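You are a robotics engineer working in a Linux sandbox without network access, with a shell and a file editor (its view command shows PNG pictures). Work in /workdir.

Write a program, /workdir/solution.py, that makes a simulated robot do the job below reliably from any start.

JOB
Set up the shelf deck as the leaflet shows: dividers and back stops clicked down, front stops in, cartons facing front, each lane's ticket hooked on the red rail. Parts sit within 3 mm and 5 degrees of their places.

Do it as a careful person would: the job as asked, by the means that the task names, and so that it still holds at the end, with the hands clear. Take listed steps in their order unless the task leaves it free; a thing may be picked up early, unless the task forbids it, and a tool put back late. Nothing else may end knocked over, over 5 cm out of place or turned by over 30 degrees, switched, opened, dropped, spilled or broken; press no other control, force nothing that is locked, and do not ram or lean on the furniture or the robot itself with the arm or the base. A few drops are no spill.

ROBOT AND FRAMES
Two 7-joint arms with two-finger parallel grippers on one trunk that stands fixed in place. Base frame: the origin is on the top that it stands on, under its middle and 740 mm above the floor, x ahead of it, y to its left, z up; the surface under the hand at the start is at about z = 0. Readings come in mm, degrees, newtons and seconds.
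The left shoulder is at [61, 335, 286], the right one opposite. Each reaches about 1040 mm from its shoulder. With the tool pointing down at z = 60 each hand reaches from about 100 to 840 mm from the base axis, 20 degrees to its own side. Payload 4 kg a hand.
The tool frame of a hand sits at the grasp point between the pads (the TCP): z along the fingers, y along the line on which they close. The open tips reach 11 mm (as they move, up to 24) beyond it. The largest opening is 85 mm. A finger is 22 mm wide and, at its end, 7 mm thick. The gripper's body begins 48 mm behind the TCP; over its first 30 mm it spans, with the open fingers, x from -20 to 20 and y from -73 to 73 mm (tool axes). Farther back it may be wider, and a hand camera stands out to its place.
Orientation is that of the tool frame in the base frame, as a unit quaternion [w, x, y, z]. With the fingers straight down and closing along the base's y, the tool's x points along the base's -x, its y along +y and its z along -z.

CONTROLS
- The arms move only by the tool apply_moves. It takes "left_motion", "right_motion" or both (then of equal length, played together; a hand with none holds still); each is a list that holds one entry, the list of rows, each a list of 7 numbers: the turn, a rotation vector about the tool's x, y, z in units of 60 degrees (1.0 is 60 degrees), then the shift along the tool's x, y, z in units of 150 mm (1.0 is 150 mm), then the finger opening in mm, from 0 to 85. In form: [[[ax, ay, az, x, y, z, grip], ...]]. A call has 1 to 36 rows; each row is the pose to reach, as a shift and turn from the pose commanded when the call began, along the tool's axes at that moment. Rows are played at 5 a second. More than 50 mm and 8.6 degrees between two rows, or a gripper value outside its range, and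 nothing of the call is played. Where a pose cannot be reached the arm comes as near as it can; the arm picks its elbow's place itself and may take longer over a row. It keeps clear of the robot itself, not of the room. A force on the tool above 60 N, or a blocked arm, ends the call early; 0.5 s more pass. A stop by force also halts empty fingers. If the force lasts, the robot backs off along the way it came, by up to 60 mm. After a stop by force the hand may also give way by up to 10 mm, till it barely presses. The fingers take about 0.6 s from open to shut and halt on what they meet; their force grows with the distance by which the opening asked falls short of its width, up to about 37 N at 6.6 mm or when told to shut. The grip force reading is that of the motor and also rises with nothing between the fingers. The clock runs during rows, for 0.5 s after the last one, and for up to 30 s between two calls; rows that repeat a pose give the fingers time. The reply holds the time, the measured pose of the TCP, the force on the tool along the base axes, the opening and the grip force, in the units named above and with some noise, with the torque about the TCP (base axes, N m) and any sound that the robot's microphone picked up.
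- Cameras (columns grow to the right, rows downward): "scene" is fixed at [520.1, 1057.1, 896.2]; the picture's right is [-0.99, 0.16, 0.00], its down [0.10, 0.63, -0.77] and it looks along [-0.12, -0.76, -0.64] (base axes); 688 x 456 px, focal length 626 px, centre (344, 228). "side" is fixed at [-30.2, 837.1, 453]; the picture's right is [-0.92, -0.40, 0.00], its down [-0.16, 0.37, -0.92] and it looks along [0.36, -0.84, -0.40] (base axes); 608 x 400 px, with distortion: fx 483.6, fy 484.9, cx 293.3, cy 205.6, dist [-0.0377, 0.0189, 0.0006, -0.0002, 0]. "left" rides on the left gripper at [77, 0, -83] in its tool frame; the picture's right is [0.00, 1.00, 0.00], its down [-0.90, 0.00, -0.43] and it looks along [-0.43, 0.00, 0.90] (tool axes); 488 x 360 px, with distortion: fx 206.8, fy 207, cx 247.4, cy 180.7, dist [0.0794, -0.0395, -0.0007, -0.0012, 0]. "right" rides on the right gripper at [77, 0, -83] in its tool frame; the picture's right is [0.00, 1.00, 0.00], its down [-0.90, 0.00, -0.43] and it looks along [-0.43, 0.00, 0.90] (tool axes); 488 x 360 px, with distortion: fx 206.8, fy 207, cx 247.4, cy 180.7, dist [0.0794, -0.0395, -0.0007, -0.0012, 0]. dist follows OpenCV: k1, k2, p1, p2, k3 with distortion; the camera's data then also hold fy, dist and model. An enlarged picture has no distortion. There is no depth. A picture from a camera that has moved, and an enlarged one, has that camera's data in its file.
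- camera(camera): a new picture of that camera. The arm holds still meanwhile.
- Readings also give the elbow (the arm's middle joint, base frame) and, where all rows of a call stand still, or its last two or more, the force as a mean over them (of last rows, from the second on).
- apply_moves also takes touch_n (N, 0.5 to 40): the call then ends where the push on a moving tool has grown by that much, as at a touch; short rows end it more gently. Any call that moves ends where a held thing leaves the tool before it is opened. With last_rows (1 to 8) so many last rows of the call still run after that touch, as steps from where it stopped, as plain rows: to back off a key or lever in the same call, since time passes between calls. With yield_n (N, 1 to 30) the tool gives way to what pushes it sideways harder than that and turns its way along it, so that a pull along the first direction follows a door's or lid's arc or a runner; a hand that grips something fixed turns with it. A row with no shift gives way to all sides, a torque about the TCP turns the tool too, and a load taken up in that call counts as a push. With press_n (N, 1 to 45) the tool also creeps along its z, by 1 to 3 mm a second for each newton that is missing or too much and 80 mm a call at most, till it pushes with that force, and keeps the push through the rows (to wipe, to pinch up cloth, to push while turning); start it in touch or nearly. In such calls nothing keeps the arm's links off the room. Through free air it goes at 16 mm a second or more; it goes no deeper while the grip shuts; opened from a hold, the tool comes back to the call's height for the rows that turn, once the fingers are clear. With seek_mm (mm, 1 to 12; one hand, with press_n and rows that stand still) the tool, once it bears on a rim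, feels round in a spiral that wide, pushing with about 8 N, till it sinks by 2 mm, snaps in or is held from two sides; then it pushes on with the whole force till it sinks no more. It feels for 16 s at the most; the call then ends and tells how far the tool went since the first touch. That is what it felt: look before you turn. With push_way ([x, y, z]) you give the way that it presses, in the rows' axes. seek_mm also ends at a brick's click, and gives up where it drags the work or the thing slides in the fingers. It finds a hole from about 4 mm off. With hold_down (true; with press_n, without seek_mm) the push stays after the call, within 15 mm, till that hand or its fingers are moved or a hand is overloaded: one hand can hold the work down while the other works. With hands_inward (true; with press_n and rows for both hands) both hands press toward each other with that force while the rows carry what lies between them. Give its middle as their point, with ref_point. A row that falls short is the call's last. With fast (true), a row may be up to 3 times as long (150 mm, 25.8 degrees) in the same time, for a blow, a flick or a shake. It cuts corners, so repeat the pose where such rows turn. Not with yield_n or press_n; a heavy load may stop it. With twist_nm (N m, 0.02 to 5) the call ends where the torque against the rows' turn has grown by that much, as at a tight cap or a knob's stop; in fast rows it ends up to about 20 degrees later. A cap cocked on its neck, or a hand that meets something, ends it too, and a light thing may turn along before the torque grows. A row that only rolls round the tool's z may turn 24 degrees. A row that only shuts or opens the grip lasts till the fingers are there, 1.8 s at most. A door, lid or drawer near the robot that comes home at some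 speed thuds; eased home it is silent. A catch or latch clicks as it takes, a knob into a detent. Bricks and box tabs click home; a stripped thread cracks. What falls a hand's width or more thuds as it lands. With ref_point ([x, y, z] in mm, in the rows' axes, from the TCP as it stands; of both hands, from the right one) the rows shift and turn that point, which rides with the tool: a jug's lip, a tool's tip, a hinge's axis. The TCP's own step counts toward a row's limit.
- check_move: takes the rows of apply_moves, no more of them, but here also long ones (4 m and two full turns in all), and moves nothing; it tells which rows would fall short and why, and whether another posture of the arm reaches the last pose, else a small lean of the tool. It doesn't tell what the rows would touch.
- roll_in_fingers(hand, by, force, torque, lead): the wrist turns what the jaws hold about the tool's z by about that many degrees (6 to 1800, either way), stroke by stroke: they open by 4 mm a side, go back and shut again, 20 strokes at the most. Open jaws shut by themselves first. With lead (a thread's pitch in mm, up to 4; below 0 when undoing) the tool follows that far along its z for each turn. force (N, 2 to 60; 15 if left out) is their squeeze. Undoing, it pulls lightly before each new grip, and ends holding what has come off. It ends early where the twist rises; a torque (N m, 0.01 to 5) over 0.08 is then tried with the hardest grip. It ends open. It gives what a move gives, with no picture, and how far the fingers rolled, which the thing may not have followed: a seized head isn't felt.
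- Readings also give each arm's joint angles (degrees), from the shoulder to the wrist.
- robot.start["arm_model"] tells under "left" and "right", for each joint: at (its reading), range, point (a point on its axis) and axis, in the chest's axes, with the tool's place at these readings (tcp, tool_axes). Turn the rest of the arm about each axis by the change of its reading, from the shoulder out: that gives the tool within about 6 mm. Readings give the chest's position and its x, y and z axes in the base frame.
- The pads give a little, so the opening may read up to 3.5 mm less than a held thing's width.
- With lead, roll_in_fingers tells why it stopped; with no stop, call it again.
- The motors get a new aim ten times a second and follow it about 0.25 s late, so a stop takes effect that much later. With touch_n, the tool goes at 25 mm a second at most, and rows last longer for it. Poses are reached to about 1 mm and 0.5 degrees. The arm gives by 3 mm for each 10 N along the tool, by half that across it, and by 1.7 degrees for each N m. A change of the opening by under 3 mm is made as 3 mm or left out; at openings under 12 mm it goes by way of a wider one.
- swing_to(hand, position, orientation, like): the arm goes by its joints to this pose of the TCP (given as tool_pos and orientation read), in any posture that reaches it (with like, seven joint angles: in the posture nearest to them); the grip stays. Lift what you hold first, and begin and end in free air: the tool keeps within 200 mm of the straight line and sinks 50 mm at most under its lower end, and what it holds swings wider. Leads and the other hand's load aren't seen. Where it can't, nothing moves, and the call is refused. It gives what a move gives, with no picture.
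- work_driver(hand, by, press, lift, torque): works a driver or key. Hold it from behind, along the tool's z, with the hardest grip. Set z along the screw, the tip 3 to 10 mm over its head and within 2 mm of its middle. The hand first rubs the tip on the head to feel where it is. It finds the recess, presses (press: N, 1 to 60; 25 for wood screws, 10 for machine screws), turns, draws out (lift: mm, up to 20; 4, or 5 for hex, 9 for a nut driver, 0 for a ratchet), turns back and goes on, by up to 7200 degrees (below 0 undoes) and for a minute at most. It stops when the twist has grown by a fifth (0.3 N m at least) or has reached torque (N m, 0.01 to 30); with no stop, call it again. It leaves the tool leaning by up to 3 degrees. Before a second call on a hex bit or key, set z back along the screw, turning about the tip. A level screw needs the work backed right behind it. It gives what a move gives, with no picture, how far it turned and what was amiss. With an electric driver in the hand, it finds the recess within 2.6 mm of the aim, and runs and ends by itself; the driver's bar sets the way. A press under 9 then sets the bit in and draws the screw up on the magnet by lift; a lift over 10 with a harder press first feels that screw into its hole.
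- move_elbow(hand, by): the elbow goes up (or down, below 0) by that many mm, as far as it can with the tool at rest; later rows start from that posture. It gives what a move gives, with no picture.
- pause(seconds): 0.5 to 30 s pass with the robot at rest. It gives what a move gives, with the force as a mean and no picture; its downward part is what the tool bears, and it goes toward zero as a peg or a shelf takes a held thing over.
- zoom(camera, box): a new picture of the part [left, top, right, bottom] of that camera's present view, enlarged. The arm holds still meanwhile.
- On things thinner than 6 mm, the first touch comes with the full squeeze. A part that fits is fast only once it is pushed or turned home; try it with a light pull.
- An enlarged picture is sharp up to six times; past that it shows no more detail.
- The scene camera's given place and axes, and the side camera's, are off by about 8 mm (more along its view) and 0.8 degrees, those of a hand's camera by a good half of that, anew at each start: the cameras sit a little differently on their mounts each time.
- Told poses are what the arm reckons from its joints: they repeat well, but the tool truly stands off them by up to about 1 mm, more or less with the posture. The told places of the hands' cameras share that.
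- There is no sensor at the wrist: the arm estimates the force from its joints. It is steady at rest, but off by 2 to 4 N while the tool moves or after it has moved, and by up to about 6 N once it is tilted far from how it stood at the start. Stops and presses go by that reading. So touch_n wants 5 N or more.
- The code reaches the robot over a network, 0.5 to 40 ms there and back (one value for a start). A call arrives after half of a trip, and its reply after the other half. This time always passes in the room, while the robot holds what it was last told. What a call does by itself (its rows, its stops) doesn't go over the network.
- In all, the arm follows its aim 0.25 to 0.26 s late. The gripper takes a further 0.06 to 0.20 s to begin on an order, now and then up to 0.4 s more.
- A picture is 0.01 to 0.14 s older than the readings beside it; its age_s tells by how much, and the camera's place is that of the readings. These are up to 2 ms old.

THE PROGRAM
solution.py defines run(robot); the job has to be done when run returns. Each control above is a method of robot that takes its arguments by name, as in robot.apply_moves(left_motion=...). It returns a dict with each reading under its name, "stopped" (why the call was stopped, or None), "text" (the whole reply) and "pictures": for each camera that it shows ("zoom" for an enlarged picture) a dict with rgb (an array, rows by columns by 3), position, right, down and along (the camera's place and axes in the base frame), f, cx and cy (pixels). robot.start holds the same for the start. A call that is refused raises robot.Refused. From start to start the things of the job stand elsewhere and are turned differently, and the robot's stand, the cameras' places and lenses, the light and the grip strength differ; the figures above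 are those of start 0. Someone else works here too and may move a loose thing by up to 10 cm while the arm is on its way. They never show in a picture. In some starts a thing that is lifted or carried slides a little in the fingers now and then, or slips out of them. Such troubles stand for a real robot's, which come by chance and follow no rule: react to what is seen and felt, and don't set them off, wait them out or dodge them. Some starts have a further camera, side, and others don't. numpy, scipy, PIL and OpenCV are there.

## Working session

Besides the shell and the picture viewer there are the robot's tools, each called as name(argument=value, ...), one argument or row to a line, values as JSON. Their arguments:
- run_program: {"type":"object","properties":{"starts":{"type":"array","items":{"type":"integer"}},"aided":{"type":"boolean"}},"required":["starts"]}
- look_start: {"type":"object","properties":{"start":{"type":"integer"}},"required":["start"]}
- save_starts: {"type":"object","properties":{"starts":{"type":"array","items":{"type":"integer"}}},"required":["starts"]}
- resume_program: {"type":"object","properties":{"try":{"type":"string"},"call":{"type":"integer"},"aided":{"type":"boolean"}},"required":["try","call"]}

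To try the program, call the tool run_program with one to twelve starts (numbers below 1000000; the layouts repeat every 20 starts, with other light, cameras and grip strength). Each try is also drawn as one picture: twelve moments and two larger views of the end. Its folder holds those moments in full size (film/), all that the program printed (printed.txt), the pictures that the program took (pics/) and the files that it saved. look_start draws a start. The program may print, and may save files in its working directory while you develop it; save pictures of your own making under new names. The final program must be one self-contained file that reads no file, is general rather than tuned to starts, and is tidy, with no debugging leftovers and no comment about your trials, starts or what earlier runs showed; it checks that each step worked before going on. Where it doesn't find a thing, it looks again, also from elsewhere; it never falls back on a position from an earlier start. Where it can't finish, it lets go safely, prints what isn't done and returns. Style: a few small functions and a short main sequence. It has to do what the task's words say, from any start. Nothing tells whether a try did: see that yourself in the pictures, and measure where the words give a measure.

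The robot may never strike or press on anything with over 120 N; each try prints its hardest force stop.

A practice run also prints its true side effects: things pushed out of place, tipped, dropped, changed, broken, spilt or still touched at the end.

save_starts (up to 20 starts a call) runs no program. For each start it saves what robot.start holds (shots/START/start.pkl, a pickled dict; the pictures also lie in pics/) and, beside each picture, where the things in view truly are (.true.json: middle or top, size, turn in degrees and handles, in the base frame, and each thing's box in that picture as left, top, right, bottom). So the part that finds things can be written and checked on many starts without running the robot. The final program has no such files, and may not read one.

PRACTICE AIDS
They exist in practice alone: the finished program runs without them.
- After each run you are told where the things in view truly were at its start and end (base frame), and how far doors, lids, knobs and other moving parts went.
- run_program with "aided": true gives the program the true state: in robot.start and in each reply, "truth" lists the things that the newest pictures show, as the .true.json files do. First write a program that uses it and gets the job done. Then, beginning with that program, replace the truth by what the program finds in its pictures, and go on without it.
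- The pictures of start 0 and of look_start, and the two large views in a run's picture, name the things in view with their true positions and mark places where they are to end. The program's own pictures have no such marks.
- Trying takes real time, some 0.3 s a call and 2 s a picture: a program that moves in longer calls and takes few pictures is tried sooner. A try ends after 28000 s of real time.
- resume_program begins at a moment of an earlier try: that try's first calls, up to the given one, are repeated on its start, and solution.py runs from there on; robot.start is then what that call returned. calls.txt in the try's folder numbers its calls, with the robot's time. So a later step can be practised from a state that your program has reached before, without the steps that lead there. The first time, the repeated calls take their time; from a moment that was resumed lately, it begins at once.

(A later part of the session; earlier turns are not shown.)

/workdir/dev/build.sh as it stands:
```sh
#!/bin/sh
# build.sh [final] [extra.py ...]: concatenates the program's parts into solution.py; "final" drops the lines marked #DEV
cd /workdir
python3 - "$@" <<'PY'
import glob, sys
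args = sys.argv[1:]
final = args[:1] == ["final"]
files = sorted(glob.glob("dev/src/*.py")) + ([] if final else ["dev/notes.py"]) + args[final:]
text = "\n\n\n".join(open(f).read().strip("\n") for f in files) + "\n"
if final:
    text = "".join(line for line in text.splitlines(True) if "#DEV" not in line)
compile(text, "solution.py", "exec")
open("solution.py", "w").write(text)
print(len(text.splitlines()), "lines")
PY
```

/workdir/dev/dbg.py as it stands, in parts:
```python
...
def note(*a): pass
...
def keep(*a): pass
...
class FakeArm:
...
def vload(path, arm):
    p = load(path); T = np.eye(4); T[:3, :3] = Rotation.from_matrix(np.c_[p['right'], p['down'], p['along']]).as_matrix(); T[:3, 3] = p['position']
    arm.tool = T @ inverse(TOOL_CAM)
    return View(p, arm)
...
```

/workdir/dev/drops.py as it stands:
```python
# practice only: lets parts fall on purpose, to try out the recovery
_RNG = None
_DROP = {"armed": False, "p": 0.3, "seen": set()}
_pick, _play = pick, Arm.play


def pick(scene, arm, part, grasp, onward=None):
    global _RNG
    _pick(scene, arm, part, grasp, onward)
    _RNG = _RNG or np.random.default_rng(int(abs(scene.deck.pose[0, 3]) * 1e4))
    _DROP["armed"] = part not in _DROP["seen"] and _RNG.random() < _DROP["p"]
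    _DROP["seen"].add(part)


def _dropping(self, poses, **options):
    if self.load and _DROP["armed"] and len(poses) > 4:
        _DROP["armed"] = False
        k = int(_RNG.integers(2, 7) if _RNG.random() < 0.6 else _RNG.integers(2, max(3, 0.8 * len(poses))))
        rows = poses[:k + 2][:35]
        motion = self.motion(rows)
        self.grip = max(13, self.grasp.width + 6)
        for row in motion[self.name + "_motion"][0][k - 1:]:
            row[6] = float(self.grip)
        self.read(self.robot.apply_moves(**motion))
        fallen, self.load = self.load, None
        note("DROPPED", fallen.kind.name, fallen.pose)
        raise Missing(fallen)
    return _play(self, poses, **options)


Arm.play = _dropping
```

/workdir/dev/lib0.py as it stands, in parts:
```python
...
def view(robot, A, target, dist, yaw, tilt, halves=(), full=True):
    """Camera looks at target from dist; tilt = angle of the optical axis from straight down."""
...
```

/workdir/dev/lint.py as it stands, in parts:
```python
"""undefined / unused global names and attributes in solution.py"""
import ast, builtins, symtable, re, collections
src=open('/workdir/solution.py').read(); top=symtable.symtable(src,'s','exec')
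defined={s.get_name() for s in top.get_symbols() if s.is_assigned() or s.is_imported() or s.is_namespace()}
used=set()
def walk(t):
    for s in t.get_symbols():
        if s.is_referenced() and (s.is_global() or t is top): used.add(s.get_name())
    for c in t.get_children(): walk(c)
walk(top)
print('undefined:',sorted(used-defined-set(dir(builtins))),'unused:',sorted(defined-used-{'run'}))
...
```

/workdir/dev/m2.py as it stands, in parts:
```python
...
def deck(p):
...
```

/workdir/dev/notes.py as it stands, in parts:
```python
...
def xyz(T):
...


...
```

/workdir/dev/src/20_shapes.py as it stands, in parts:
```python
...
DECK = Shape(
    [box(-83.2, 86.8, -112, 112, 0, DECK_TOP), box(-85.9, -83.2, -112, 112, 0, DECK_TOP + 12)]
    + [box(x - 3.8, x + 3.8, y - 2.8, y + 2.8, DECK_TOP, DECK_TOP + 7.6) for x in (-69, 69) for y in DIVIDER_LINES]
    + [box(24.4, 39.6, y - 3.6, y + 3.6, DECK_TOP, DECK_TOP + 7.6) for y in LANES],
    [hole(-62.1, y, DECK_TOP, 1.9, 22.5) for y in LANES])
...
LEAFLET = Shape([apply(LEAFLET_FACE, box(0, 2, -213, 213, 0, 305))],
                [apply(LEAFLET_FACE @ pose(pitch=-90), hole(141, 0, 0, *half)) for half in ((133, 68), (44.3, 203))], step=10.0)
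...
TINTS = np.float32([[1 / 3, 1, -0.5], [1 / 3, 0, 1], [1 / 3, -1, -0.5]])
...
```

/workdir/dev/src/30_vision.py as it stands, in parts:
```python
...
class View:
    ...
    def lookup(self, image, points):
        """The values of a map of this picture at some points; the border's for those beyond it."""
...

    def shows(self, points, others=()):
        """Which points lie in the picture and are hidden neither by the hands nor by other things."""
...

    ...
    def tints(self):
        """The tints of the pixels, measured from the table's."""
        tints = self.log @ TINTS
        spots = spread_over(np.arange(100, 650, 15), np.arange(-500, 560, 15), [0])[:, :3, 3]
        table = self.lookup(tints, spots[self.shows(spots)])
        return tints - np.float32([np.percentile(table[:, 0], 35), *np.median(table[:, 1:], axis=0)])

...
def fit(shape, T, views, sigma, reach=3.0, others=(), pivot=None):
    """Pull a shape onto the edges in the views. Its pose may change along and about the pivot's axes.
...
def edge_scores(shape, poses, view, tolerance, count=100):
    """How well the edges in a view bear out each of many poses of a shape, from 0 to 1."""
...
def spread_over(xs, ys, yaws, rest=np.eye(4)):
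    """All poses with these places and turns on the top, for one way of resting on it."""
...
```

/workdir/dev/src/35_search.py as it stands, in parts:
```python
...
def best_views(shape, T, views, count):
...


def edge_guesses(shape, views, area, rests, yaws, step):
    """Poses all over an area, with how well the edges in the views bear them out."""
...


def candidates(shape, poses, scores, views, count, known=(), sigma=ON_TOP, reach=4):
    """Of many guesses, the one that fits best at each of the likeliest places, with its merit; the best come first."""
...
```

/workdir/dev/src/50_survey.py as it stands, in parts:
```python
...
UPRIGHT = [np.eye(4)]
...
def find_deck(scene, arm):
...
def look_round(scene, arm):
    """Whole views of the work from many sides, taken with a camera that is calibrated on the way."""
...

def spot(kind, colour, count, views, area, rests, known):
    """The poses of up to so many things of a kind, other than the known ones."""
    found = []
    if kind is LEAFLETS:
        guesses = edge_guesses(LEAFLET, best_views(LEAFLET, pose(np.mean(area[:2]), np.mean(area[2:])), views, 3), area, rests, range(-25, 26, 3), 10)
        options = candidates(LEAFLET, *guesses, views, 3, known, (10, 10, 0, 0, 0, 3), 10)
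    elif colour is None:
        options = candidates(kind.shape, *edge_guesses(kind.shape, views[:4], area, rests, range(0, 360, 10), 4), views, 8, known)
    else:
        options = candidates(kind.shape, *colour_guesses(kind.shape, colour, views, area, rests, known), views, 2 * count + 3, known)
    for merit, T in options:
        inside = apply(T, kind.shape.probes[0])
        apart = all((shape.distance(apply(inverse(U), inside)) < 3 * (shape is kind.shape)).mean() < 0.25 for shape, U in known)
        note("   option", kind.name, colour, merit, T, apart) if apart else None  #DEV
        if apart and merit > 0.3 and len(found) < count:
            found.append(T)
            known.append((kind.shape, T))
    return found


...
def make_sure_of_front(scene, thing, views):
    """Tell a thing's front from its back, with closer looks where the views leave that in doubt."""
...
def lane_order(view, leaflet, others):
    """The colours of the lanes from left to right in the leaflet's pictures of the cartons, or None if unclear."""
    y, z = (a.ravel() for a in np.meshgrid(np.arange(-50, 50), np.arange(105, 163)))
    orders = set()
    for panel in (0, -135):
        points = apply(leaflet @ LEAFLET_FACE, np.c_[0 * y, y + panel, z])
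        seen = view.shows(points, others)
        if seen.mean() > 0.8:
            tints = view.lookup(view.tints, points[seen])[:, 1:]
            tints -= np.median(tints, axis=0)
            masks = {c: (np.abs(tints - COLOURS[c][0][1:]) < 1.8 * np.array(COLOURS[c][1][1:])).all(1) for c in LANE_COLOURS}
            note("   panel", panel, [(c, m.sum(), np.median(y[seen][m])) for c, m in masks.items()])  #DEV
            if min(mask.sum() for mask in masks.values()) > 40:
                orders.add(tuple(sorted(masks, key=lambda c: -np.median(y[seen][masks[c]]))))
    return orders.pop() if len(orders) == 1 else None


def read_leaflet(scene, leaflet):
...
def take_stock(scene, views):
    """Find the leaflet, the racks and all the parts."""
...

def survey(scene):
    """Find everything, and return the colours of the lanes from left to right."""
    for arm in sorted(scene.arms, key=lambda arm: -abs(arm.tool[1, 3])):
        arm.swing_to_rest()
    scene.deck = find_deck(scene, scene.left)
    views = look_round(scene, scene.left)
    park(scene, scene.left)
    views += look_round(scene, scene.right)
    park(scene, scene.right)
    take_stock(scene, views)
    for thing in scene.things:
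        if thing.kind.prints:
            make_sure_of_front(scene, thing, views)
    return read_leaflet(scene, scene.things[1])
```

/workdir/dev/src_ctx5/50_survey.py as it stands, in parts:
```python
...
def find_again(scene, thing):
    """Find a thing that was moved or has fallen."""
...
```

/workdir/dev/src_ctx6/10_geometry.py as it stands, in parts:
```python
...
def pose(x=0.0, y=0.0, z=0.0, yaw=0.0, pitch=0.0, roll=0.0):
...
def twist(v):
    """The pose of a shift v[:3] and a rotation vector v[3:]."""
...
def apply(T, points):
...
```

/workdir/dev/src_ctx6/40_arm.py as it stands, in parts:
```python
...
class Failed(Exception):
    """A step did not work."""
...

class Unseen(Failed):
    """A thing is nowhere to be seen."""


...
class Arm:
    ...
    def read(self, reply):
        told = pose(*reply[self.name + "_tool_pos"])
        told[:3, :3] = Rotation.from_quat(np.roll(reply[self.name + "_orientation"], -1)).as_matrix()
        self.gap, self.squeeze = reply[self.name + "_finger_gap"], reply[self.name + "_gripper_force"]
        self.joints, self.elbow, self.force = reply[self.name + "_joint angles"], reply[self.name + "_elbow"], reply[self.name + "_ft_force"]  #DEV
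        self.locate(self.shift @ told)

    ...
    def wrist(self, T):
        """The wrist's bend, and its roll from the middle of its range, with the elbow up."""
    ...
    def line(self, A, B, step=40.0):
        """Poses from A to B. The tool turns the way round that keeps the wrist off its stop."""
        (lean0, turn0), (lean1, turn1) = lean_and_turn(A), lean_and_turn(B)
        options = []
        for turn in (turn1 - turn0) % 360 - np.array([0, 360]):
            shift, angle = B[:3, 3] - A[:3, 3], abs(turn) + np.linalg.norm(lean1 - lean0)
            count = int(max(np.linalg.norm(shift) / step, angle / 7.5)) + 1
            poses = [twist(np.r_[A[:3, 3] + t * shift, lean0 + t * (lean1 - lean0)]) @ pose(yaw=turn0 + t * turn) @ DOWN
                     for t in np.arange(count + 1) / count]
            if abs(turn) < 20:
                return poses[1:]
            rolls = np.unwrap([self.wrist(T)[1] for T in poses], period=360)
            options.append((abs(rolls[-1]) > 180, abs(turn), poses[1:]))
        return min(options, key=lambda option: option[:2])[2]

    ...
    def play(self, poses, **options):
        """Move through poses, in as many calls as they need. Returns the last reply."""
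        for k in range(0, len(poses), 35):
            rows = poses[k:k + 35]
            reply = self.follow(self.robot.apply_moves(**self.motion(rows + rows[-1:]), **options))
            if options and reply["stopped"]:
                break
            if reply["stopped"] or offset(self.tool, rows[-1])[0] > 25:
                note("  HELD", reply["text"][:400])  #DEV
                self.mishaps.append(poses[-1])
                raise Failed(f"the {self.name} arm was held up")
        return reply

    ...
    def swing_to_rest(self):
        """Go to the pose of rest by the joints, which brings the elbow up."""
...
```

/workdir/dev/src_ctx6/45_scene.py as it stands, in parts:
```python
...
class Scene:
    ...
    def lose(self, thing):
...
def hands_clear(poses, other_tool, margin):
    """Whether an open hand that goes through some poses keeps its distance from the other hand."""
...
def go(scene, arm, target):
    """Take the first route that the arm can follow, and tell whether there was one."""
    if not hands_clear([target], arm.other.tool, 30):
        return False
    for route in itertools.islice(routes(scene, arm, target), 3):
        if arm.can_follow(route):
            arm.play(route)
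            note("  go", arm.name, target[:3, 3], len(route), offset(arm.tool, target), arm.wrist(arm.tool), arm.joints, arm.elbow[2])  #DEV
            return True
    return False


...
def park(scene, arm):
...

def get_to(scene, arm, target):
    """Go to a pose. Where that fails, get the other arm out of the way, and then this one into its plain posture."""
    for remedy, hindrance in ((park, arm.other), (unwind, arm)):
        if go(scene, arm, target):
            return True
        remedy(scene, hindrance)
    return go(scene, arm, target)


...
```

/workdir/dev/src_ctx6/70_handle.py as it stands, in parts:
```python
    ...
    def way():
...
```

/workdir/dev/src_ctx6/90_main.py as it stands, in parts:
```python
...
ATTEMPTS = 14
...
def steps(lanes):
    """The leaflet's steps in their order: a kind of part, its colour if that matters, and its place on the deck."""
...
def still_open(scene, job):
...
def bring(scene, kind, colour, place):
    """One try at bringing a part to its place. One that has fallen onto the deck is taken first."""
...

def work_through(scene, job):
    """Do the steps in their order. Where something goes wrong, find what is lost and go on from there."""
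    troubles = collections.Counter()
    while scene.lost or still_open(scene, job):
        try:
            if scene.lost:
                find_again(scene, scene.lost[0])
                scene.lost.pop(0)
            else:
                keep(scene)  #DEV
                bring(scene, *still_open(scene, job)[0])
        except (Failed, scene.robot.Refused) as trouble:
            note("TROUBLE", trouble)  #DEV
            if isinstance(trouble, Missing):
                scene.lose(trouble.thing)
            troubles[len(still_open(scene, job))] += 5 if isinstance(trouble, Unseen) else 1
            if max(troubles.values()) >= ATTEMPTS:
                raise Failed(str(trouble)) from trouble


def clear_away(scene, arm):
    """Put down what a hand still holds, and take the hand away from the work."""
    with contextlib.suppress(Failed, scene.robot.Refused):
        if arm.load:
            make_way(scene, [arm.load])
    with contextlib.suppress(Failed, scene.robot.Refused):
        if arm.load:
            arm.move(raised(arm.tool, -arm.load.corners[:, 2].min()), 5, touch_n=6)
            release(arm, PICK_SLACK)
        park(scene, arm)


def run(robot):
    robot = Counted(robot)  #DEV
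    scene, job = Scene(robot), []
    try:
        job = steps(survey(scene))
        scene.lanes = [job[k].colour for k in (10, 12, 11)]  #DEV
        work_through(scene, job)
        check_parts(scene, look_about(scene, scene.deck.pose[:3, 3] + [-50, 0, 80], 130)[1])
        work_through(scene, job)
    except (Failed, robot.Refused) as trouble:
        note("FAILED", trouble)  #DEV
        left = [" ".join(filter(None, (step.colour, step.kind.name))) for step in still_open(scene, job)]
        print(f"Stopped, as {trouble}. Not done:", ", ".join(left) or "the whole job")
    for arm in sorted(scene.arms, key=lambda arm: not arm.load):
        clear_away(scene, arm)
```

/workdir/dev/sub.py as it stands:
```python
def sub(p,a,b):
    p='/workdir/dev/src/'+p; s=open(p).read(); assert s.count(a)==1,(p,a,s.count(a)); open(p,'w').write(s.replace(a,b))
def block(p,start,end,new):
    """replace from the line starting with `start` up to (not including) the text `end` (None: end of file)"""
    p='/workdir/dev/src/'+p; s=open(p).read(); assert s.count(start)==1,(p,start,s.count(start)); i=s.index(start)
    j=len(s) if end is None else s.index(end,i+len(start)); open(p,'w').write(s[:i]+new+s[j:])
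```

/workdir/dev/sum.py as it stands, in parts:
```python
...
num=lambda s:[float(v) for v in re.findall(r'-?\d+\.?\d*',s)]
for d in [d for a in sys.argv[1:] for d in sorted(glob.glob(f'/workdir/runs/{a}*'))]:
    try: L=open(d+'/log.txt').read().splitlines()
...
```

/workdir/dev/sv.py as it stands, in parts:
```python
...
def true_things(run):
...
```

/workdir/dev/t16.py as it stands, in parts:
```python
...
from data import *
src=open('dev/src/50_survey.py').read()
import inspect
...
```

```bash
cd /workdir && python3 - <<'E'
import sys; sys.path.insert(0,'dev')
from sub import *
sub('30_vision.py','''        table = self.lookup(tints, spots[self.shows(spots)])
''','''        table = np.vstack([self.lookup(tints, spots[self.shows(spots)]), *tints[30::100, 30::100]])
''')
sub('50_survey.py','''            tints = view.lookup(view.tints, points[seen])[:, 1:]
''','''            tints = view.lookup(view.log, points[seen]) @ TINTS[:, 1:]
''')
E
cat >> dev/sv.py <<'E'
def from_log(run):
    """the survey's whole views and the deck, with the mounts that the log tells"""
    d=f'/workdir/runs/{run}'; log=open(d+'/log.txt').read(); arms={}
    for n,m,p in re.findall(r'mount (\w+) \[(.*?)\] \[(.*?)\]',log):
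        arms[n]=FakeArm(twist(np.array(m.split(),float))); deck=pose(*map(float,p.split()))
    wholes=[]; n=0
    for f in [f for f in sorted(glob.glob(d+'/pics/*.png')) if '/000_' not in f]:
        k=f.split('_')[-1][:-4]
        if k!='zoom': wholes.append(vload(f,arms[k]))
        n+=k=='right'
        if n==8: break
    return deck,wholes[1:]
E
cat > dev/t35.py <<'E'
from sv import *
for d in sorted(sum([glob.glob(f'/workdir/runs/{a}*') for a in sys.argv[1:]],[])):
    run=d.split('/')[-1]; deck,views=from_log(run); x,y=deck[:2,3]; area=(x + 120, x + 330, y - 250, y + 250)
    known=[(DECK,deck)]
    tr=[u for u in true_things(run) if 'leaflet' in u['name'] or 'sheet' in u['name'] or 'instr' in u['name']]
    t0=time.time()
    guesses = edge_guesses(LEAFLET, best_views(LEAFLET, pose(np.mean(area[:2]), np.mean(area[2:])), views, 3), area, UPRIGHT, range(-25, 26, 3), 10)
    options = candidates(LEAFLET, *guesses, views, 3, known, (10, 10, 0, 0, 0, 3), 10)
    m,T=options[0]
    slides=T@spread_over([0],np.arange(-200,201,3),[0])
    close=best_views(LEAFLET,T,views,6)
    sc=np.mean([edge_scores(LEAFLET,slides,v,3,200) for v in close],axis=0)
    U,q=fit(LEAFLET,slides[sc.argmax()],close,(10,10,0,0,0,3),5,known)
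    print(run,[(round(m,2),*xyz(T)[[0,1,3]].round()) for m,T in options],'->',xyz(U)[[0,1,3]].round(),round(q,2),round(float(sc.max()),2),round(float(sc[np.abs(np.arange(len(sc))-sc.argmax())>5].max()),2),round(time.time()-t0))
E
cd dev; python3 t35.py 020 017 | sed 's/np.float64//g'
```

```text
017_start0 [((0.56), (552.0), (121.0), (1.0)), ((0.42), (552.0), (159.0), (1.0)), ((0.28), (554.0), (-21.0), (1.0))] -> [553. 120.   1.] 0.73 0.42 0.34 3
017_start1 [((0.47), (534.0), (183.0), (1.0)), ((0.36), (536.0), (219.0), (-0.0)), ((0.26), (530.0), (328.0), (0.0))] -> [536. 185.   0.] 0.79 0.44 0.35 3
017_start10 [((0.55), (547.0), (7.0), (3.0)), ((0.36), (545.0), (53.0), (3.0)), ((0.31), (539.0), (149.0), (3.0))] -> [547.   7.   3.] 0.75 0.42 0.32 3
017_start13 [((0.57), (538.0), (124.0), (5.0)), ((0.41), (543.0), (62.0), (4.0)), ((0.32), (547.0), (-19.0), (4.0))] -> [538. 124.   5.] 0.75 0.42 0.35 3
017_start14 [((0.48), (489.0), (318.0), (7.0)), ((0.33), (486.0), (307.0), (9.0)), ((0.32), (503.0), (176.0), (6.0))] -> [489. 318.   7.] 0.65 0.46 0.34 3
017_start15 [((0.5), (539.0), (268.0), (7.0)), ((0.4), (547.0), (201.0), (7.0)), ((0.37), (557.0), (134.0), (7.0))] -> [538. 273.   7.] 0.73 0.42 0.32 3
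017_start16 [((0.56), (525.0), (128.0), (-1.0)), ((0.36), (525.0), (161.0), (-1.0)), ((0.33), (525.0), (169.0), (-1.0))] -> [525. 128.  -1.] 0.75 0.43 0.34 3
017_start17 [((0.54), (549.0), (204.0), (-7.0)), ((0.45), (532.0), (67.0), (-7.0)), ((0.39), (554.0), (242.0), (-7.0))] -> [549. 204.  -7.] 0.79 0.45 0.35 3
017_start18 [((0.52), (473.0), (290.0), (-6.0)), ((0.4), (461.0), (157.0), (-6.0)), ((0.34), (465.0), (208.0), (-6.0))] -> [473. 291.  -6.] 0.71 0.48 0.37 3
017_start19 [((0.54), (553.0), (70.0), (-1.0)), ((0.39), (554.0), (116.0), (-2.0)), ((0.29), (551.0), (118.0), (-2.0))] -> [553.  71.  -2.] 0.74 0.42 0.34 3
017_start5 [((0.46), (534.0), (85.0), (1.0)), ((0.34), (534.0), (120.0), (1.0)), ((0.28), (532.0), (230.0), (1.0))] -> [534.  88.   1.] 0.72 0.43 0.34 3
017_start6 [((0.55), (540.0), (117.0), (2.0)), ((0.36), (534.0), (260.0), (2.0)), ((0.28), (532.0), (207.0), (3.0))] -> [540. 117.   2.] 0.72 0.45 0.34 3
020_start20 [((0.55), (551.0), (121.0), (1.0)), ((0.39), (552.0), (48.0), (1.0)), ((0.36), (552.0), (94.0), (1.0))] -> [552. 121.   1.] 0.78 0.4 0.33 3
020_start23 [((0.52), (487.0), (140.0), (10.0)), ((0.37), (513.0), (2.0), (10.0)), ((0.35), (504.0), (42.0), (10.0))] -> [488. 139.  10.] 0.69 0.43 0.33 3
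020_start24 [((0.65), (541.0), (51.0), (-3.0)), ((0.41), (544.0), (98.0), (-4.0)), ((0.37), (550.0), (195.0), (-3.0))] -> [541.  50.  -3.] 0.86 0.42 0.35 3
020_start25 [((0.46), (535.0), (84.0), (1.0)), ((0.39), (536.0), (121.0), (2.0)), ((0.34), (537.0), (54.0), (1.0))] -> [535.  88.   1.] 0.64 0.42 0.35 3
020_start26 [((0.6), (540.0), (118.0), (2.0)), ((0.33), (536.0), (169.0), (1.0)), ((0.31), (534.0), (262.0), (2.0))] -> [540. 118.   2.] 0.83 0.43 0.34 3
020_start30 [((0.5), (545.0), (8.0), (2.0)), ((0.36), (545.0), (53.0), (3.0)), ((0.3), (532.0), (147.0), (5.0))] -> [545.   7.   2.] 0.7 0.45 0.34 3
020_start32 [((0.53), (561.0), (111.0), (4.0)), ((0.38), (564.0), (61.0), (4.0)), ((0.31), (567.0), (2.0), (3.0))] -> [561. 111.   4.] 0.73 0.39 0.33 3
020_start33 [((0.46), (535.0), (119.0), (6.0)), ((0.45), (542.0), (66.0), (5.0)), ((0.25), (553.0), (129.0), (-2.0))] -> [535. 119.   6.] 0.63 0.46 0.35 3
020_start34 [((0.52), (489.0), (317.0), (7.0)), ((0.47), (482.0), (314.0), (7.0)), ((0.24), (502.0), (320.0), (-0.0))] -> [489. 318.   7.] 0.67 0.45 0.34 3
020_start37 [((0.46), (547.0), (204.0), (-8.0)), ((0.37), (533.0), (69.0), (-7.0)), ((0.35), (543.0), (150.0), (-7.0))] -> [548. 204.  -8.] 0.6 0.44 0.34 3
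020_start38 [((0.54), (473.0), (290.0), (-6.0)), ((0.34), (472.0), (273.0), (-5.0)), ((0.33), (460.0), (146.0), (-6.0))] -> [474. 290.  -5.] 0.69 0.44 0.34 3
020_start39 [((0.46), (553.0), (71.0), (-3.0)), ((0.35), (556.0), (91.0), (-2.0)), ((0.32), (555.0), (116.0), (-2.0))] -> [554.  71.  -2.] 0.61 0.4 0.34 3
```

```bash
cd /workdir && grep -n "HELD\|TROUBLE\|FAILED" runs/020_start30/log.txt | cut -c1-260 | head -30; n=$(grep -n "HELD" runs/020_start30/log.txt | head -1 | cut -d: -f1); sed -n "$((n-22)),$((n+16))p" runs/020_start30/log.txt | cut -c1-330
```

```text
294: 789 c431 546.1 TROUBLE the right arm does not get there
307: 802 c445 557.2 TROUBLE the left arm finds no way
339: 863 c486 604.3   HELD clock: 604.3 | left_tool_pos: [490.6, -5.3, 171.1] | left_orientation: [-0.001, 0.997, -0.077, -0.002] | left_ft_force: [-1.8, 0.1, 0.6] | left_torque: [0.16, -0.29, -0.12] | left_finger_gap: 85.0 | left_gripper_force: 0.0 | left_joi
340: 863 c486 604.3 TROUBLE the right arm was held up
349: 877 c499 615.7   HELD clock: 615.7 | left_tool_pos: [489.7, -5.4, 125.2] | left_orientation: [0.002, 0.997, -0.082, 0.001] | left_ft_force: [-2.1, -0.9, -0.1] | left_torque: [0.16, -0.31, -0.1] | left_finger_gap: 55.4 | left_gripper_force: 6.7 | left_join
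350: 877 c499 615.7 TROUBLE the right arm was held up
354: 879 c502 616.6   HELD clock: 616.6 | left_tool_pos: [489.7, -5.5, 125.3] | left_orientation: [0.002, 0.997, -0.082, 0.001] | left_ft_force: [-2.2, -0.8, 0.0] | left_torque: [0.15, -0.32, -0.11] | left_finger_gap: 55.4 | left_gripper_force: 6.6 | left_join
355: 879 c502 616.6 TROUBLE the right arm was held up
359: 881 c505 617.5   HELD clock: 617.5 | left_tool_pos: [489.7, -5.5, 125.3] | left_orientation: [0.002, 0.997, -0.082, 0.001] | left_ft_force: [-2.1, -0.9, 0.0] | left_torque: [0.17, -0.3, -0.1] | left_finger_gap: 55.4 | left_gripper_force: 7.0 | left_joint 
360: 881 c505 617.5 TROUBLE the right arm was held up
364: 883 c508 618.4   HELD clock: 618.4 | left_tool_pos: [489.7, -5.5, 125.3] | left_orientation: [0.002, 0.997, -0.082, 0.001] | left_ft_force: [-2.1, -0.9, 0.0] | left_torque: [0.17, -0.3, -0.1] | left_finger_gap: 55.4 | left_gripper_force: 6.6 | left_joint 
365: 883 c508 618.4 TROUBLE the right arm was held up
369: 885 c511 619.3   HELD clock: 619.3 | left_tool_pos: [489.7, -5.5, 125.3] | left_orientation: [0.002, 0.997, -0.082, 0.001] | left_ft_force: [-2.1, -0.9, 0.0] | left_torque: [0.17, -0.31, -0.1] | left_finger_gap: 55.4 | left_gripper_force: 6.7 | left_joint
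370: 885 c511 619.3 TROUBLE the right arm was held up
374: 888 c514 620.2   HELD clock: 620.2 | left_tool_pos: [489.7, -5.5, 125.3] | left_orientation: [0.002, 0.997, -0.082, 0.001] | left_ft_force: [-2.2, -0.9, 0.0] | left_torque: [0.18, -0.33, -0.09] | left_finger_gap: 55.4 | left_gripper_force: 6.8 | left_join
375: 888 c514 620.2 TROUBLE the right arm was held up
379: 890 c517 621.1   HELD clock: 621.1 | left_tool_pos: [489.7, -5.5, 125.3] | left_orientation: [0.002, 0.997, -0.082, 0.001] | left_ft_force: [-2.1, -0.9, 0.0] | left_torque: [0.18, -0.32, -0.09] | left_finger_gap: 55.4 | left_gripper_force: 7.1 | left_join
380: 890 c517 621.1 TROUBLE the right arm was held up
384: 892 c520 622.1   HELD clock: 622.1 | left_tool_pos: [489.7, -5.5, 125.3] | left_orientation: [0.002, 0.997, -0.082, 0.001] | left_ft_force: [-2.1, -0.9, 0.0] | left_torque: [0.18, -0.3, -0.1] | left_finger_gap: 55.4 | left_gripper_force: 6.5 | left_joint 
385: 892 c520 622.1 TROUBLE the right arm was held up
389: 894 c523 623.0   HELD clock: 623.0 | left_tool_pos: [489.7, -5.5, 125.3] | left_orientation: [0.002, 0.997, -0.082, 0.001] | left_ft_force: [-2.1, -0.9, 0.0] | left_torque: [0.17, -0.31, -0.1] | left_finger_gap: 55.4 | left_gripper_force: 6.2 | left_joint
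390: 894 c523 623.0 TROUBLE the right arm was held up
394: 897 c526 624.0   HELD clock: 624.0 | left_tool_pos: [489.7, -5.5, 125.3] | left_orientation: [0.002, 0.997, -0.082, 0.001] | left_ft_force: [-2.2, -0.9, 0.0] | left_torque: [0.18, -0.33, -0.09] | left_finger_gap: 55.4 | left_gripper_force: 7.8 | left_join
395: 897 c526 624.0 TROUBLE the right arm was held up
399: 899 c529 624.9   HELD clock: 624.9 | left_tool_pos: [489.7, -5.5, 125.3] | left_orientation: [0.002, 0.997, -0.082, 0.001] | left_ft_force: [-2.2, -0.8, -0.1] | left_torque: [0.17, -0.32, -0.1] | left_finger_gap: 55.4 | left_gripper_force: 6.5 | left_join
400: 899 c529 624.9 TROUBLE the right arm was held up
404: 901 c532 625.8   HELD clock: 625.8 | left_tool_pos: [489.7, -5.5, 125.3] | left_orientation: [0.002, 0.997, -0.082, 0.001] | left_ft_force: [-2.2, -0.9, 0.0] | left_torque: [0.17, -0.33, -0.11] | left_finger_gap: 55.4 | left_gripper_force: 6.7 | left_join
405: 901 c532 625.8 TROUBLE the right arm was held up
409: 903 c535 626.8   HELD clock: 626.8 | left_tool_pos: [489.7, -5.5, 125.3] | left_orientation: [0.002, 0.997, -0.082, 0.001] | left_ft_force: [-2.2, -0.9, 0.0] | left_torque: [0.15, -0.32, -0.09] | left_finger_gap: 55.4 | left_gripper_force: 6.9 | left_join
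410: 903 c535 626.8 TROUBLE the right arm was held up
 819 c459 572.0   go left [300.0 700.0 350.0] 8 [0.36 0.12] [85.0 -11.6] [-32.5 19.2 36.1 78.3 -11.1 86.2 22.9] 681.9
 820 c460 572.0    check: right hand would fall short: row 17 (row 17: joint 6, 7 at its end (1 is at the shoulder); short by 1.0 mm and 13.0 degrees; another posture of the arm reaches the last pose)
 821 c461 572.0    check: right hand would fall short: row 17, 18, 19 (row 17: joint 6, 7 at its end (1 is at the shoulder); short by 3.0 mm and 19.0 degrees; another posture of the arm reaches the last pose)
 822 c462 572.0    check: right hand would fall short: row 17, 18 (row 17: joint 6, 7 at its end (1 is at the shoulder); short by 2.0 mm and 13.0 degrees; another posture of the arm reaches the last pose)
 826 c464 575.3   go right [340.0 -400.0 330.0] 12 [1.79 0.16] [78.0 13.3] [14.5 -3.4 27.3 105.1 1.70 78.0 12.5] 706.1
 827 c465 576.8   unwound right [4.4 -3.0 17.6 105.0 1.10 78.0 13.1]
 835 c467 582.8   go right [341.7 134.6 241.4] 26 [1.68 0.61] [67.7 112.8] [46.2 34.8 -31.0 76.2 28.5 71.6 99.1] 633.0
 836 c469 582.8    bearings 2 0.76 [0.31 0.01 -0.04]
 837 c469 582.8    anchor left 0.44 77 [-0.52 -0.32 0.11] [0.19 0.83 0.08]
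 837 c469 582.8    anchor right 0.95 190 [0.29 0.09 0.05] [-0.16 0.10 0.06]
 838 c470 582.8   hold 1 0.96 [-0.37 0.10 0.30 -0.12 0.81 0.06]
 838 c470 582.8    print carton pink [344.7 135.6 140.6 -0.13 0.26 0.37] 0 [-0.38 -1.35 -2.03 -0.93]
 845 c472 589.6   touch -0.23 [-0.13 -0.14] [-0.10 -1.60 3.7]
 850 c477 593.4    bearings 2 0.75 [0.32 0.00 -0.02]
 850 c477 593.4    anchor left 0.42 77 [-0.54 -0.27 0.09] [0.19 0.83 0.08]
 850 c477 593.4    anchor right 0.88 192 [0.30 0.10 0.10] [-0.46 -0.00 -0.03]
 851 c479 593.4   sits 1.00 [-0.89 -0.31 0.94 0.03 0.30 0.29] 1.18 0.42
 852 c479 593.4 plan carton blue [489.8 -5.0 0.00 -9.1 0.00 0.00] left total 0.11 w 56 pick [489.8 -5.0 101.6 170.9 0.00 0.00] put [346.7 6.6 135.6 -179.9 0.01 -0.01]  crowd 0.00 0.11
 857 c481 600.6   go left [489.8 -5.0 172.3] 22 [1.83 0.34] [65.4 29.4] [39.9 38.5 3.7 76.9 -2.50 64.9 -26.9] 614.9
 857 c483 600.6    check: left hand would fall short: row 9, 10 (row 9: the arm would meet the other arm; short by 12.0 mm and 1.0 degrees; no clear posture reaches the last pose from here; it does with the tool turned by [15.0, 0.0, 0.0] degrees about the base axes)
 859 c484 600.6    check: right hand would fall short: row 1, 2, 3, 4, 5, 6, 7, 8, 9, 10, 11, 12, 13, 14, 15, 16 (row 1: the arm would meet the other arm; short by 26.0 mm and 0.0 degrees; another posture of the arm reaches the last pose)
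 860 c485 600.6    check: right hand would fall short: row 3, 4, 5, 6, 7, 8, 9, 10, 11, 12, 13, 14, 15, 16, 17, 18, 19, 20, 21, 22, 23, 24, 25, 26, 27, 28 (row 3: the arm would meet the other arm; short by 22.0 mm and 7.0 degrees; another posture of the arm reaches the last pose)
 863 c486 604.3   HELD clock: 604.3 | left_tool_pos: [490.6, -5.3, 171.1] | left_orientation: [-0.001, 0.997, -0.077, -0.002] | left_ft_force: [-1.8, 0.1, 0.6] | left_torque: [0.16, -0.29, -0.12] | left_finger_gap: 85.0 | left_gripper_force: 0.0 | left_joint angles: [39.9, 38.6, 3.7, 76.7, -2.5, 65.1, -27.0] | left_elbow: [264.9
 863 c486 604.3 TROUBLE the right arm was held up
 863 c486 604.3 plan carton blue [489.8 -5.0 0.00 -9.1 0.00 0.00] left total 0.11 w 56 pick [489.8 -5.0 101.6 170.9 0.00 0.00] put [346.7 6.6 135.6 -179.9 0.01 -0.01]  crowd 0.00 0.11
 865 c488 606.3   go left [489.8 -5.0 172.3] 1 [0.94 0.34] [65.5 29.5] [40.0 38.5 3.7 76.8 -2.50 65.0 -27.1] 615.0
 865 c491 606.3   seen 0.88 [-0.08 0.70 0.07] 0.14
 870 c493 612.0   at [0.47 0.32 0.21 -0.23 0.06 0.23] [-1.80 0.40 1.00]
 871 c494 613.3   grip 55.4 6.3 [-1.70 0.20 1.20]
 874 c496 614.8    check: right hand would fall short: row 1, 2, 3, 4, 5, 6, 29 (row 1: the arm would meet the other arm; short by 10.0 mm and 0.0 degrees; another posture of the arm reaches the last pose)
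 875 c497 614.8    check: right hand would fall short: row 1, 2, 3, 4, 5, 6, 7, 16 (row 1: the arm would meet the other arm; short by 18.0 mm and 0.0 degrees; another posture of the arm reaches the last pose)
 875 c498 614.8    check: right hand would fall short: row 28 (row 28: joint 3, 7 at its end (1 is at the shoulder); short by 15.0 mm and 203.0 degrees; another posture of the arm reaches the last pose)
 877 c499 615.7   HELD clock: 615.7 | left_tool_pos: [489.7, -5.4, 125.2] | left_orientation: [0.002, 0.997, -0.082, 0.001] | left_ft_force: [-2.1, -0.9, -0.1] | left_torque: [0.16, -0.31, -0.1] | left_finger_gap: 55.4 | left_gripper_force: 6.7 | left_joint angles: [23.1, 44.5, -26.7, 80.0, 21.1, 60.2, -44.2] | left_elbow: [331.
 877 c499 615.7 TROUBLE the right arm was held up
 877 c499 615.7 plan carton blue [489.5 -4.9 23.9 -9.4 -0.07 -0.22] left total 0.12 w 56 pick [489.9 -4.6 125.3 170.6 0.13 0.22] put [347.2 6.6 135.4 -179.9 0.07 -0.01]  crowd 0 0.12
 878 c500 615.7    check: right hand would fall short: row 1, 2, 3, 4, 5, 6, 7, 16 (row 1: the arm would meet the other arm; short by 24.0 mm and 0.0 degrees; another posture of the arm reaches the last pose)
 878 c501 615.7    check: right hand would fall short: row 26 (row 26: joint 3, 7 at its end (1 is at the shoulder); short by 15.0 mm and 203.0 degrees; another posture of the arm reaches the last pose)
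 879 c502 616.6   HELD clock: 616.6 | left_tool_pos: [489.7, -5.5, 125.3] | left_orientation: [0.002, 0.997, -0.082, 0.001] | left_ft_force: [-2.2, -0.8, 0.0] | left_torque: [0.15, -0.32, -0.11] | left_finger_gap: 55.4 | left_gripper_force: 6.6 | left_joint angles: [23.1, 44.5, -26.7, 80.0, 21.1, 60.2, -44.2] | left_elbow: [331.
 879 c502 616.6 TROUBLE the right arm was held up
```

```bash
cd /workdir && python3 - <<'E'
import sys; sys.path.insert(0,'dev')
from sub import *
sub('40_arm.py','''class Unseen(Failed):''','''class Stuck(Failed):
    """An arm was held up on its way."""


class Unseen(Failed):''')
sub('40_arm.py','''raise Failed(f"the {self.name} arm was held up")''','''raise Stuck(f"the {self.name} arm was held up")''')
sub('40_arm.py','''        self.joints, self.elbow, self.force =''','''        self.roll = -self.side * reply[self.name + "_joint angles"][6]
        self.joints, self.elbow, self.force =''')
sub('40_arm.py','''np.unwrap([self.wrist(T)[1] for T in poses], period=360)''','''np.unwrap([self.roll] + [self.wrist(T)[1] for T in poses], period=360)''')
sub('45_scene.py','''    if not hands_clear([target], arm.other.tool, 30):
        return False
''','''    apart = arm.side * (apply(target, [0, 0, -200]) - apply(arm.other.tool, [0, 0, -200]))[1]
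    if apart < 60 or not hands_clear([target], arm.other.tool, 30):
        return False
''')
sub('45_scene.py','''def get_to(''','''def untangle(scene):
    for arm in 2 * scene.arms:
        with contextlib.suppress(Stuck):
            park(scene, arm)


def get_to(''')
block('90_main.py','def work_through(','def clear_away','''def carry_on(scene, job):
    """Find what is lost, or else try the first step that is still open."""
    try:
        if scene.lost:
            find_again(scene, scene.lost[0])
            scene.lost.pop(0)
        else:
            keep(scene)  #DEV
            bring(scene, *still_open(scene, job)[0])
    except Stuck:
        untangle(scene)
        raise


def work_through(scene, job):
    """Do the steps in their order. Where something goes wrong, go on from there."""
    troubles = collections.Counter()
    while scene.lost or still_open(scene, job):
        try:
            carry_on(scene, job)
        except (Failed, scene.robot.Refused) as trouble:
            note("TROUBLE", trouble)  #DEV
            if isinstance(trouble, Missing):
                scene.lose(trouble.thing)
            troubles[len(still_open(scene, job))] += 5 if isinstance(trouble, Unseen) else 1
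            if max(troubles.values()) >= ATTEMPTS:
                raise Failed(str(trouble)) from trouble


''')
sub('50_survey.py','''def spot(kind, colour''','''def leaflet_guesses(views, area):
    """Poses of the leaflet along the line on which it seems to stand, as its panels look much alike."""
    views = best_views(LEAFLET, pose(np.mean(area[:2]), np.mean(area[2:])), views, 6)
    poses, scores = edge_guesses(LEAFLET, views[:3], area, UPRIGHT, range(-25, 26, 3), 10)
    T = fit(LEAFLET, poses[scores.argmax()], views, (10, 10, 0, 0, 0, 3), 10)[0]
    poses = T @ spread_over(range(-6, 7, 3), range(-240, 241, 3), (-2, 0, 2))
    return poses, np.mean([edge_scores(LEAFLET, poses, view, 3, 200) for view in views], axis=0)


def spot(kind, colour''')
block('50_survey.py','''        guesses = edge_guesses(LEAFLET, best_views''','''    elif colour is None''','''        options = candidates(LEAFLET, *leaflet_guesses(views, area), views, 1, known)
''')
block('50_survey.py','def survey(scene):',None,'''def survey(scene):
    """Find everything, and return the colours of the lanes from left to right."""
    scene.things = []
    for arm in sorted(scene.arms, key=lambda arm: -abs(arm.tool[1, 3])):
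        arm.mount = np.eye(4)
        arm.swing_to_rest()
    scene.deck = find_deck(scene, scene.left)
    views = look_round(scene, scene.left)
    park(scene, scene.left)
    views += look_round(scene, scene.right)
    park(scene, scene.right)
    take_stock(scene, views)
    for thing in scene.things:
        if thing.kind.prints:
            make_sure_of_front(scene, thing, views)
    return read_leaflet(scene, scene.things[1])


def survey_until_done(scene):
    for _ in range(2):
        with contextlib.suppress(Failed):
            return survey(scene)
        note("TROUBLE survey")  #DEV
        untangle(scene)
    return survey(scene)
''')
sub('90_main.py','job = steps(survey(scene))','job = steps(survey_until_done(scene))')
E
cat > dev/t35.py <<'E'
from sv import *
for d in sorted(sum([glob.glob(f'/workdir/runs/{a}*') for a in sys.argv[1:]],[])):
    run=d.split('/')[-1]; deck,views=from_log(run); x,y=deck[:2,3]; area=(x + 120, x + 330, y - 250, y + 250)
    t0=time.time()
    options = candidates(LEAFLET, *leaflet_guesses(views, area), views, 2, [(DECK,deck)])
    print(run,*[np.r_[m,xyz(T)[[0,1,3]]] for m,T in options],round(time.time()-t0))
E
cd dev; python3 t35.py 020 017; cd ..; sh dev/build.sh; python3 dev/lint.py
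```

```text
017_start0 [  0.4  549.24 119.99   0.7 ] [  0.29 553.34 -15.17   0.65] 3
017_start1 [  0.51 535.74 184.37   0.1 ] [  0.35 535.79 161.25  -0.12] 3
017_start10 [  0.49 546.88   7.08   3.28] [  0.26 538.66 148.91   3.47] 3
017_start13 [  0.36 547.74  -9.24   4.61] [  0.31 534.37 122.5    4.57] 3
017_start14 [  0.44 488.92 317.31   6.79] [  0.26 505.5  175.22   6.4 ] 3
017_start15 [  0.42 538.29 271.19   7.17] [  0.31 552.82 137.82   5.79] 3
017_start16 [  0.49 524.52 128.33  -1.05] [  0.26 522.84 105.41  -0.48] 3
017_start17 [  0.48 548.4  200.7   -7.15] [  0.42 531.74  67.42  -7.19] 3
017_start18 [  0.43 471.33 290.1   -6.44] [  0.32 458.87 152.59  -6.19] 3
017_start19 [  0.49 552.9   69.74  -1.49] [  0.31 553.9  117.43  -1.9 ] 3
017_start5 [  0.43 534.13  86.74   1.31] [  0.29 534.78  63.15   0.72] 3
017_start6 [  0.5  539.56 117.     1.87] [  0.29 534.8  259.64   1.93] 3
020_start20 [  0.35 548.76 119.57   0.03] [  0.25 548.31  97.11  -0.47] 3
020_start23 [  0.42 486.15 140.42   9.09] [  0.33 495.52  93.01   9.84] 3
020_start24 [  0.55 541.31  50.33  -3.31] [  0.28 548.78 194.33  -2.64] 3
020_start25 [  0.43 535.06  88.38   1.55] [  0.3  537.95  50.03   2.62] 3
020_start26 [  0.53 539.5  117.78   1.85] [  0.3  535.19 255.62   1.8 ] 3
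020_start30 [  0.5  547.32   7.27   3.23] [  0.25 534.07 146.19   5.65] 3
020_start32 [  0.32 556.56 106.86   5.93] [  0.3  563.55  71.72   4.24] 3
020_start33 [  0.42 535.49 118.84   5.5 ] [  0.36 538.56 103.97   4.69] 3
020_start34 [  0.45 489.   317.17   7.17] [  0.28 507.27 175.63   8.46] 3
020_start37 [  0.4  546.31 204.25  -8.09] [  0.32 533.24  68.55  -6.9 ] 3
020_start38 [  0.42 472.34 289.85  -5.83] [  0.27 457.94 145.19  -5.57] 3
020_start39 [  0.39 553.99  70.1   -2.25] [  0.32 556.41 116.08  -1.79] 3
1924 lines
undefined: [] unused: []
unused members: [] ['lanes']
long lines: [546, 587, 859, 1491, 1873, 1875, 1914, 1915, 1921, 1922]
```

```bash
cd /workdir && python3 - <<'E'
import sys; sys.path.insert(0,'dev')
from sub import *
block('50_survey.py','def leaflet_guesses(','def spot(kind','''def leaflet_options(views, area, known):
    """The leaflet's merit and pose. Its panels look much alike, so it is tried all along the line on which it stands."""
    sigma, middle = (10, 10, 0, 0, 0, 3), pose(np.mean(area[:2]), np.mean(area[2:]))
    guesses = edge_guesses(LEAFLET, best_views(LEAFLET, middle, views, 3), area, UPRIGHT, range(-25, 26, 3), 10)
    for _, T in candidates(LEAFLET, *guesses, views, 3, known, sigma, 10)[:1]:
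        for reach in (8, 5):
            close, poses = best_views(LEAFLET, T, views, 6), T @ spread_over([0], range(-210, 211, 3), [0])
            scores = np.mean([edge_scores(LEAFLET, poses, view, 3, 200) for view in close], axis=0)
            T, quality = fit(LEAFLET, poses[scores.argmax()], close, sigma, reach, known)
        yield quality * np.sqrt(scores.max()), T


''')
sub('50_survey.py','candidates(LEAFLET, *leaflet_guesses(views, area), views, 1, known)','leaflet_options(views, area, known)')
E
cd dev; sed -i 's/options = candidates.*/options = list(leaflet_options(views, area, [(DECK,deck)]))/' t35.py; python3 t35.py 020 017
```

```text
017_start0 [  0.48 552.63 120.32   0.79] 3
017_start1 [  0.52 535.58 185.41   0.05] 3
017_start10 [  0.48 546.98   6.87   3.3 ] 3
017_start13 [  0.49 537.82 124.15   4.63] 3
017_start14 [  0.44 489.06 317.84   6.68] 3
017_start15 [  0.47 538.22 273.     7.21] 3
017_start16 [  0.49 524.62 128.19  -1.03] 3
017_start17 [  0.53 548.64 203.68  -7.15] 3
017_start18 [  0.49 473.35 290.59  -5.94] 3
017_start19 [  0.46 553.35  70.06  -1.36] 3
017_start5 [  0.43 534.28  86.58   1.35] 3
017_start6 [  0.48 539.65 116.98   1.85] 3
020_start20 [  0.49 551.5  120.67   0.74] 3
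020_start23 [  0.45 487.68 139.48   9.72] 3
020_start24 [  0.56 541.41  50.41  -3.31] 3
020_start25 [  0.43 534.82  87.86   1.47] 3
020_start26 [  0.54 539.6  117.79   1.84] 3
020_start30 [  0.47 544.91   7.48   2.44] 3
020_start32 [  0.46 560.73 111.26   4.29] 3
020_start33 [  0.52 537.09 122.55   4.71] 3
020_start34 [  0.45 489.27 317.71   7.22] 3
020_start37 [  0.4  548.39 204.14  -7.44] 3
020_start38 [  0.46 473.5  290.01  -5.43] 3
020_start39 [  0.42 554.85  70.17  -1.8 ] 3
```

```bash
cd /workdir && sh dev/build.sh dev/drops.py; python3 dev/lint.py
```

```text
1960 lines
undefined: [] unused: []
unused members: [] ['lanes']
long lines: [546, 587, 859, 1494, 1876, 1878, 1917, 1918, 1924, 1925]
```

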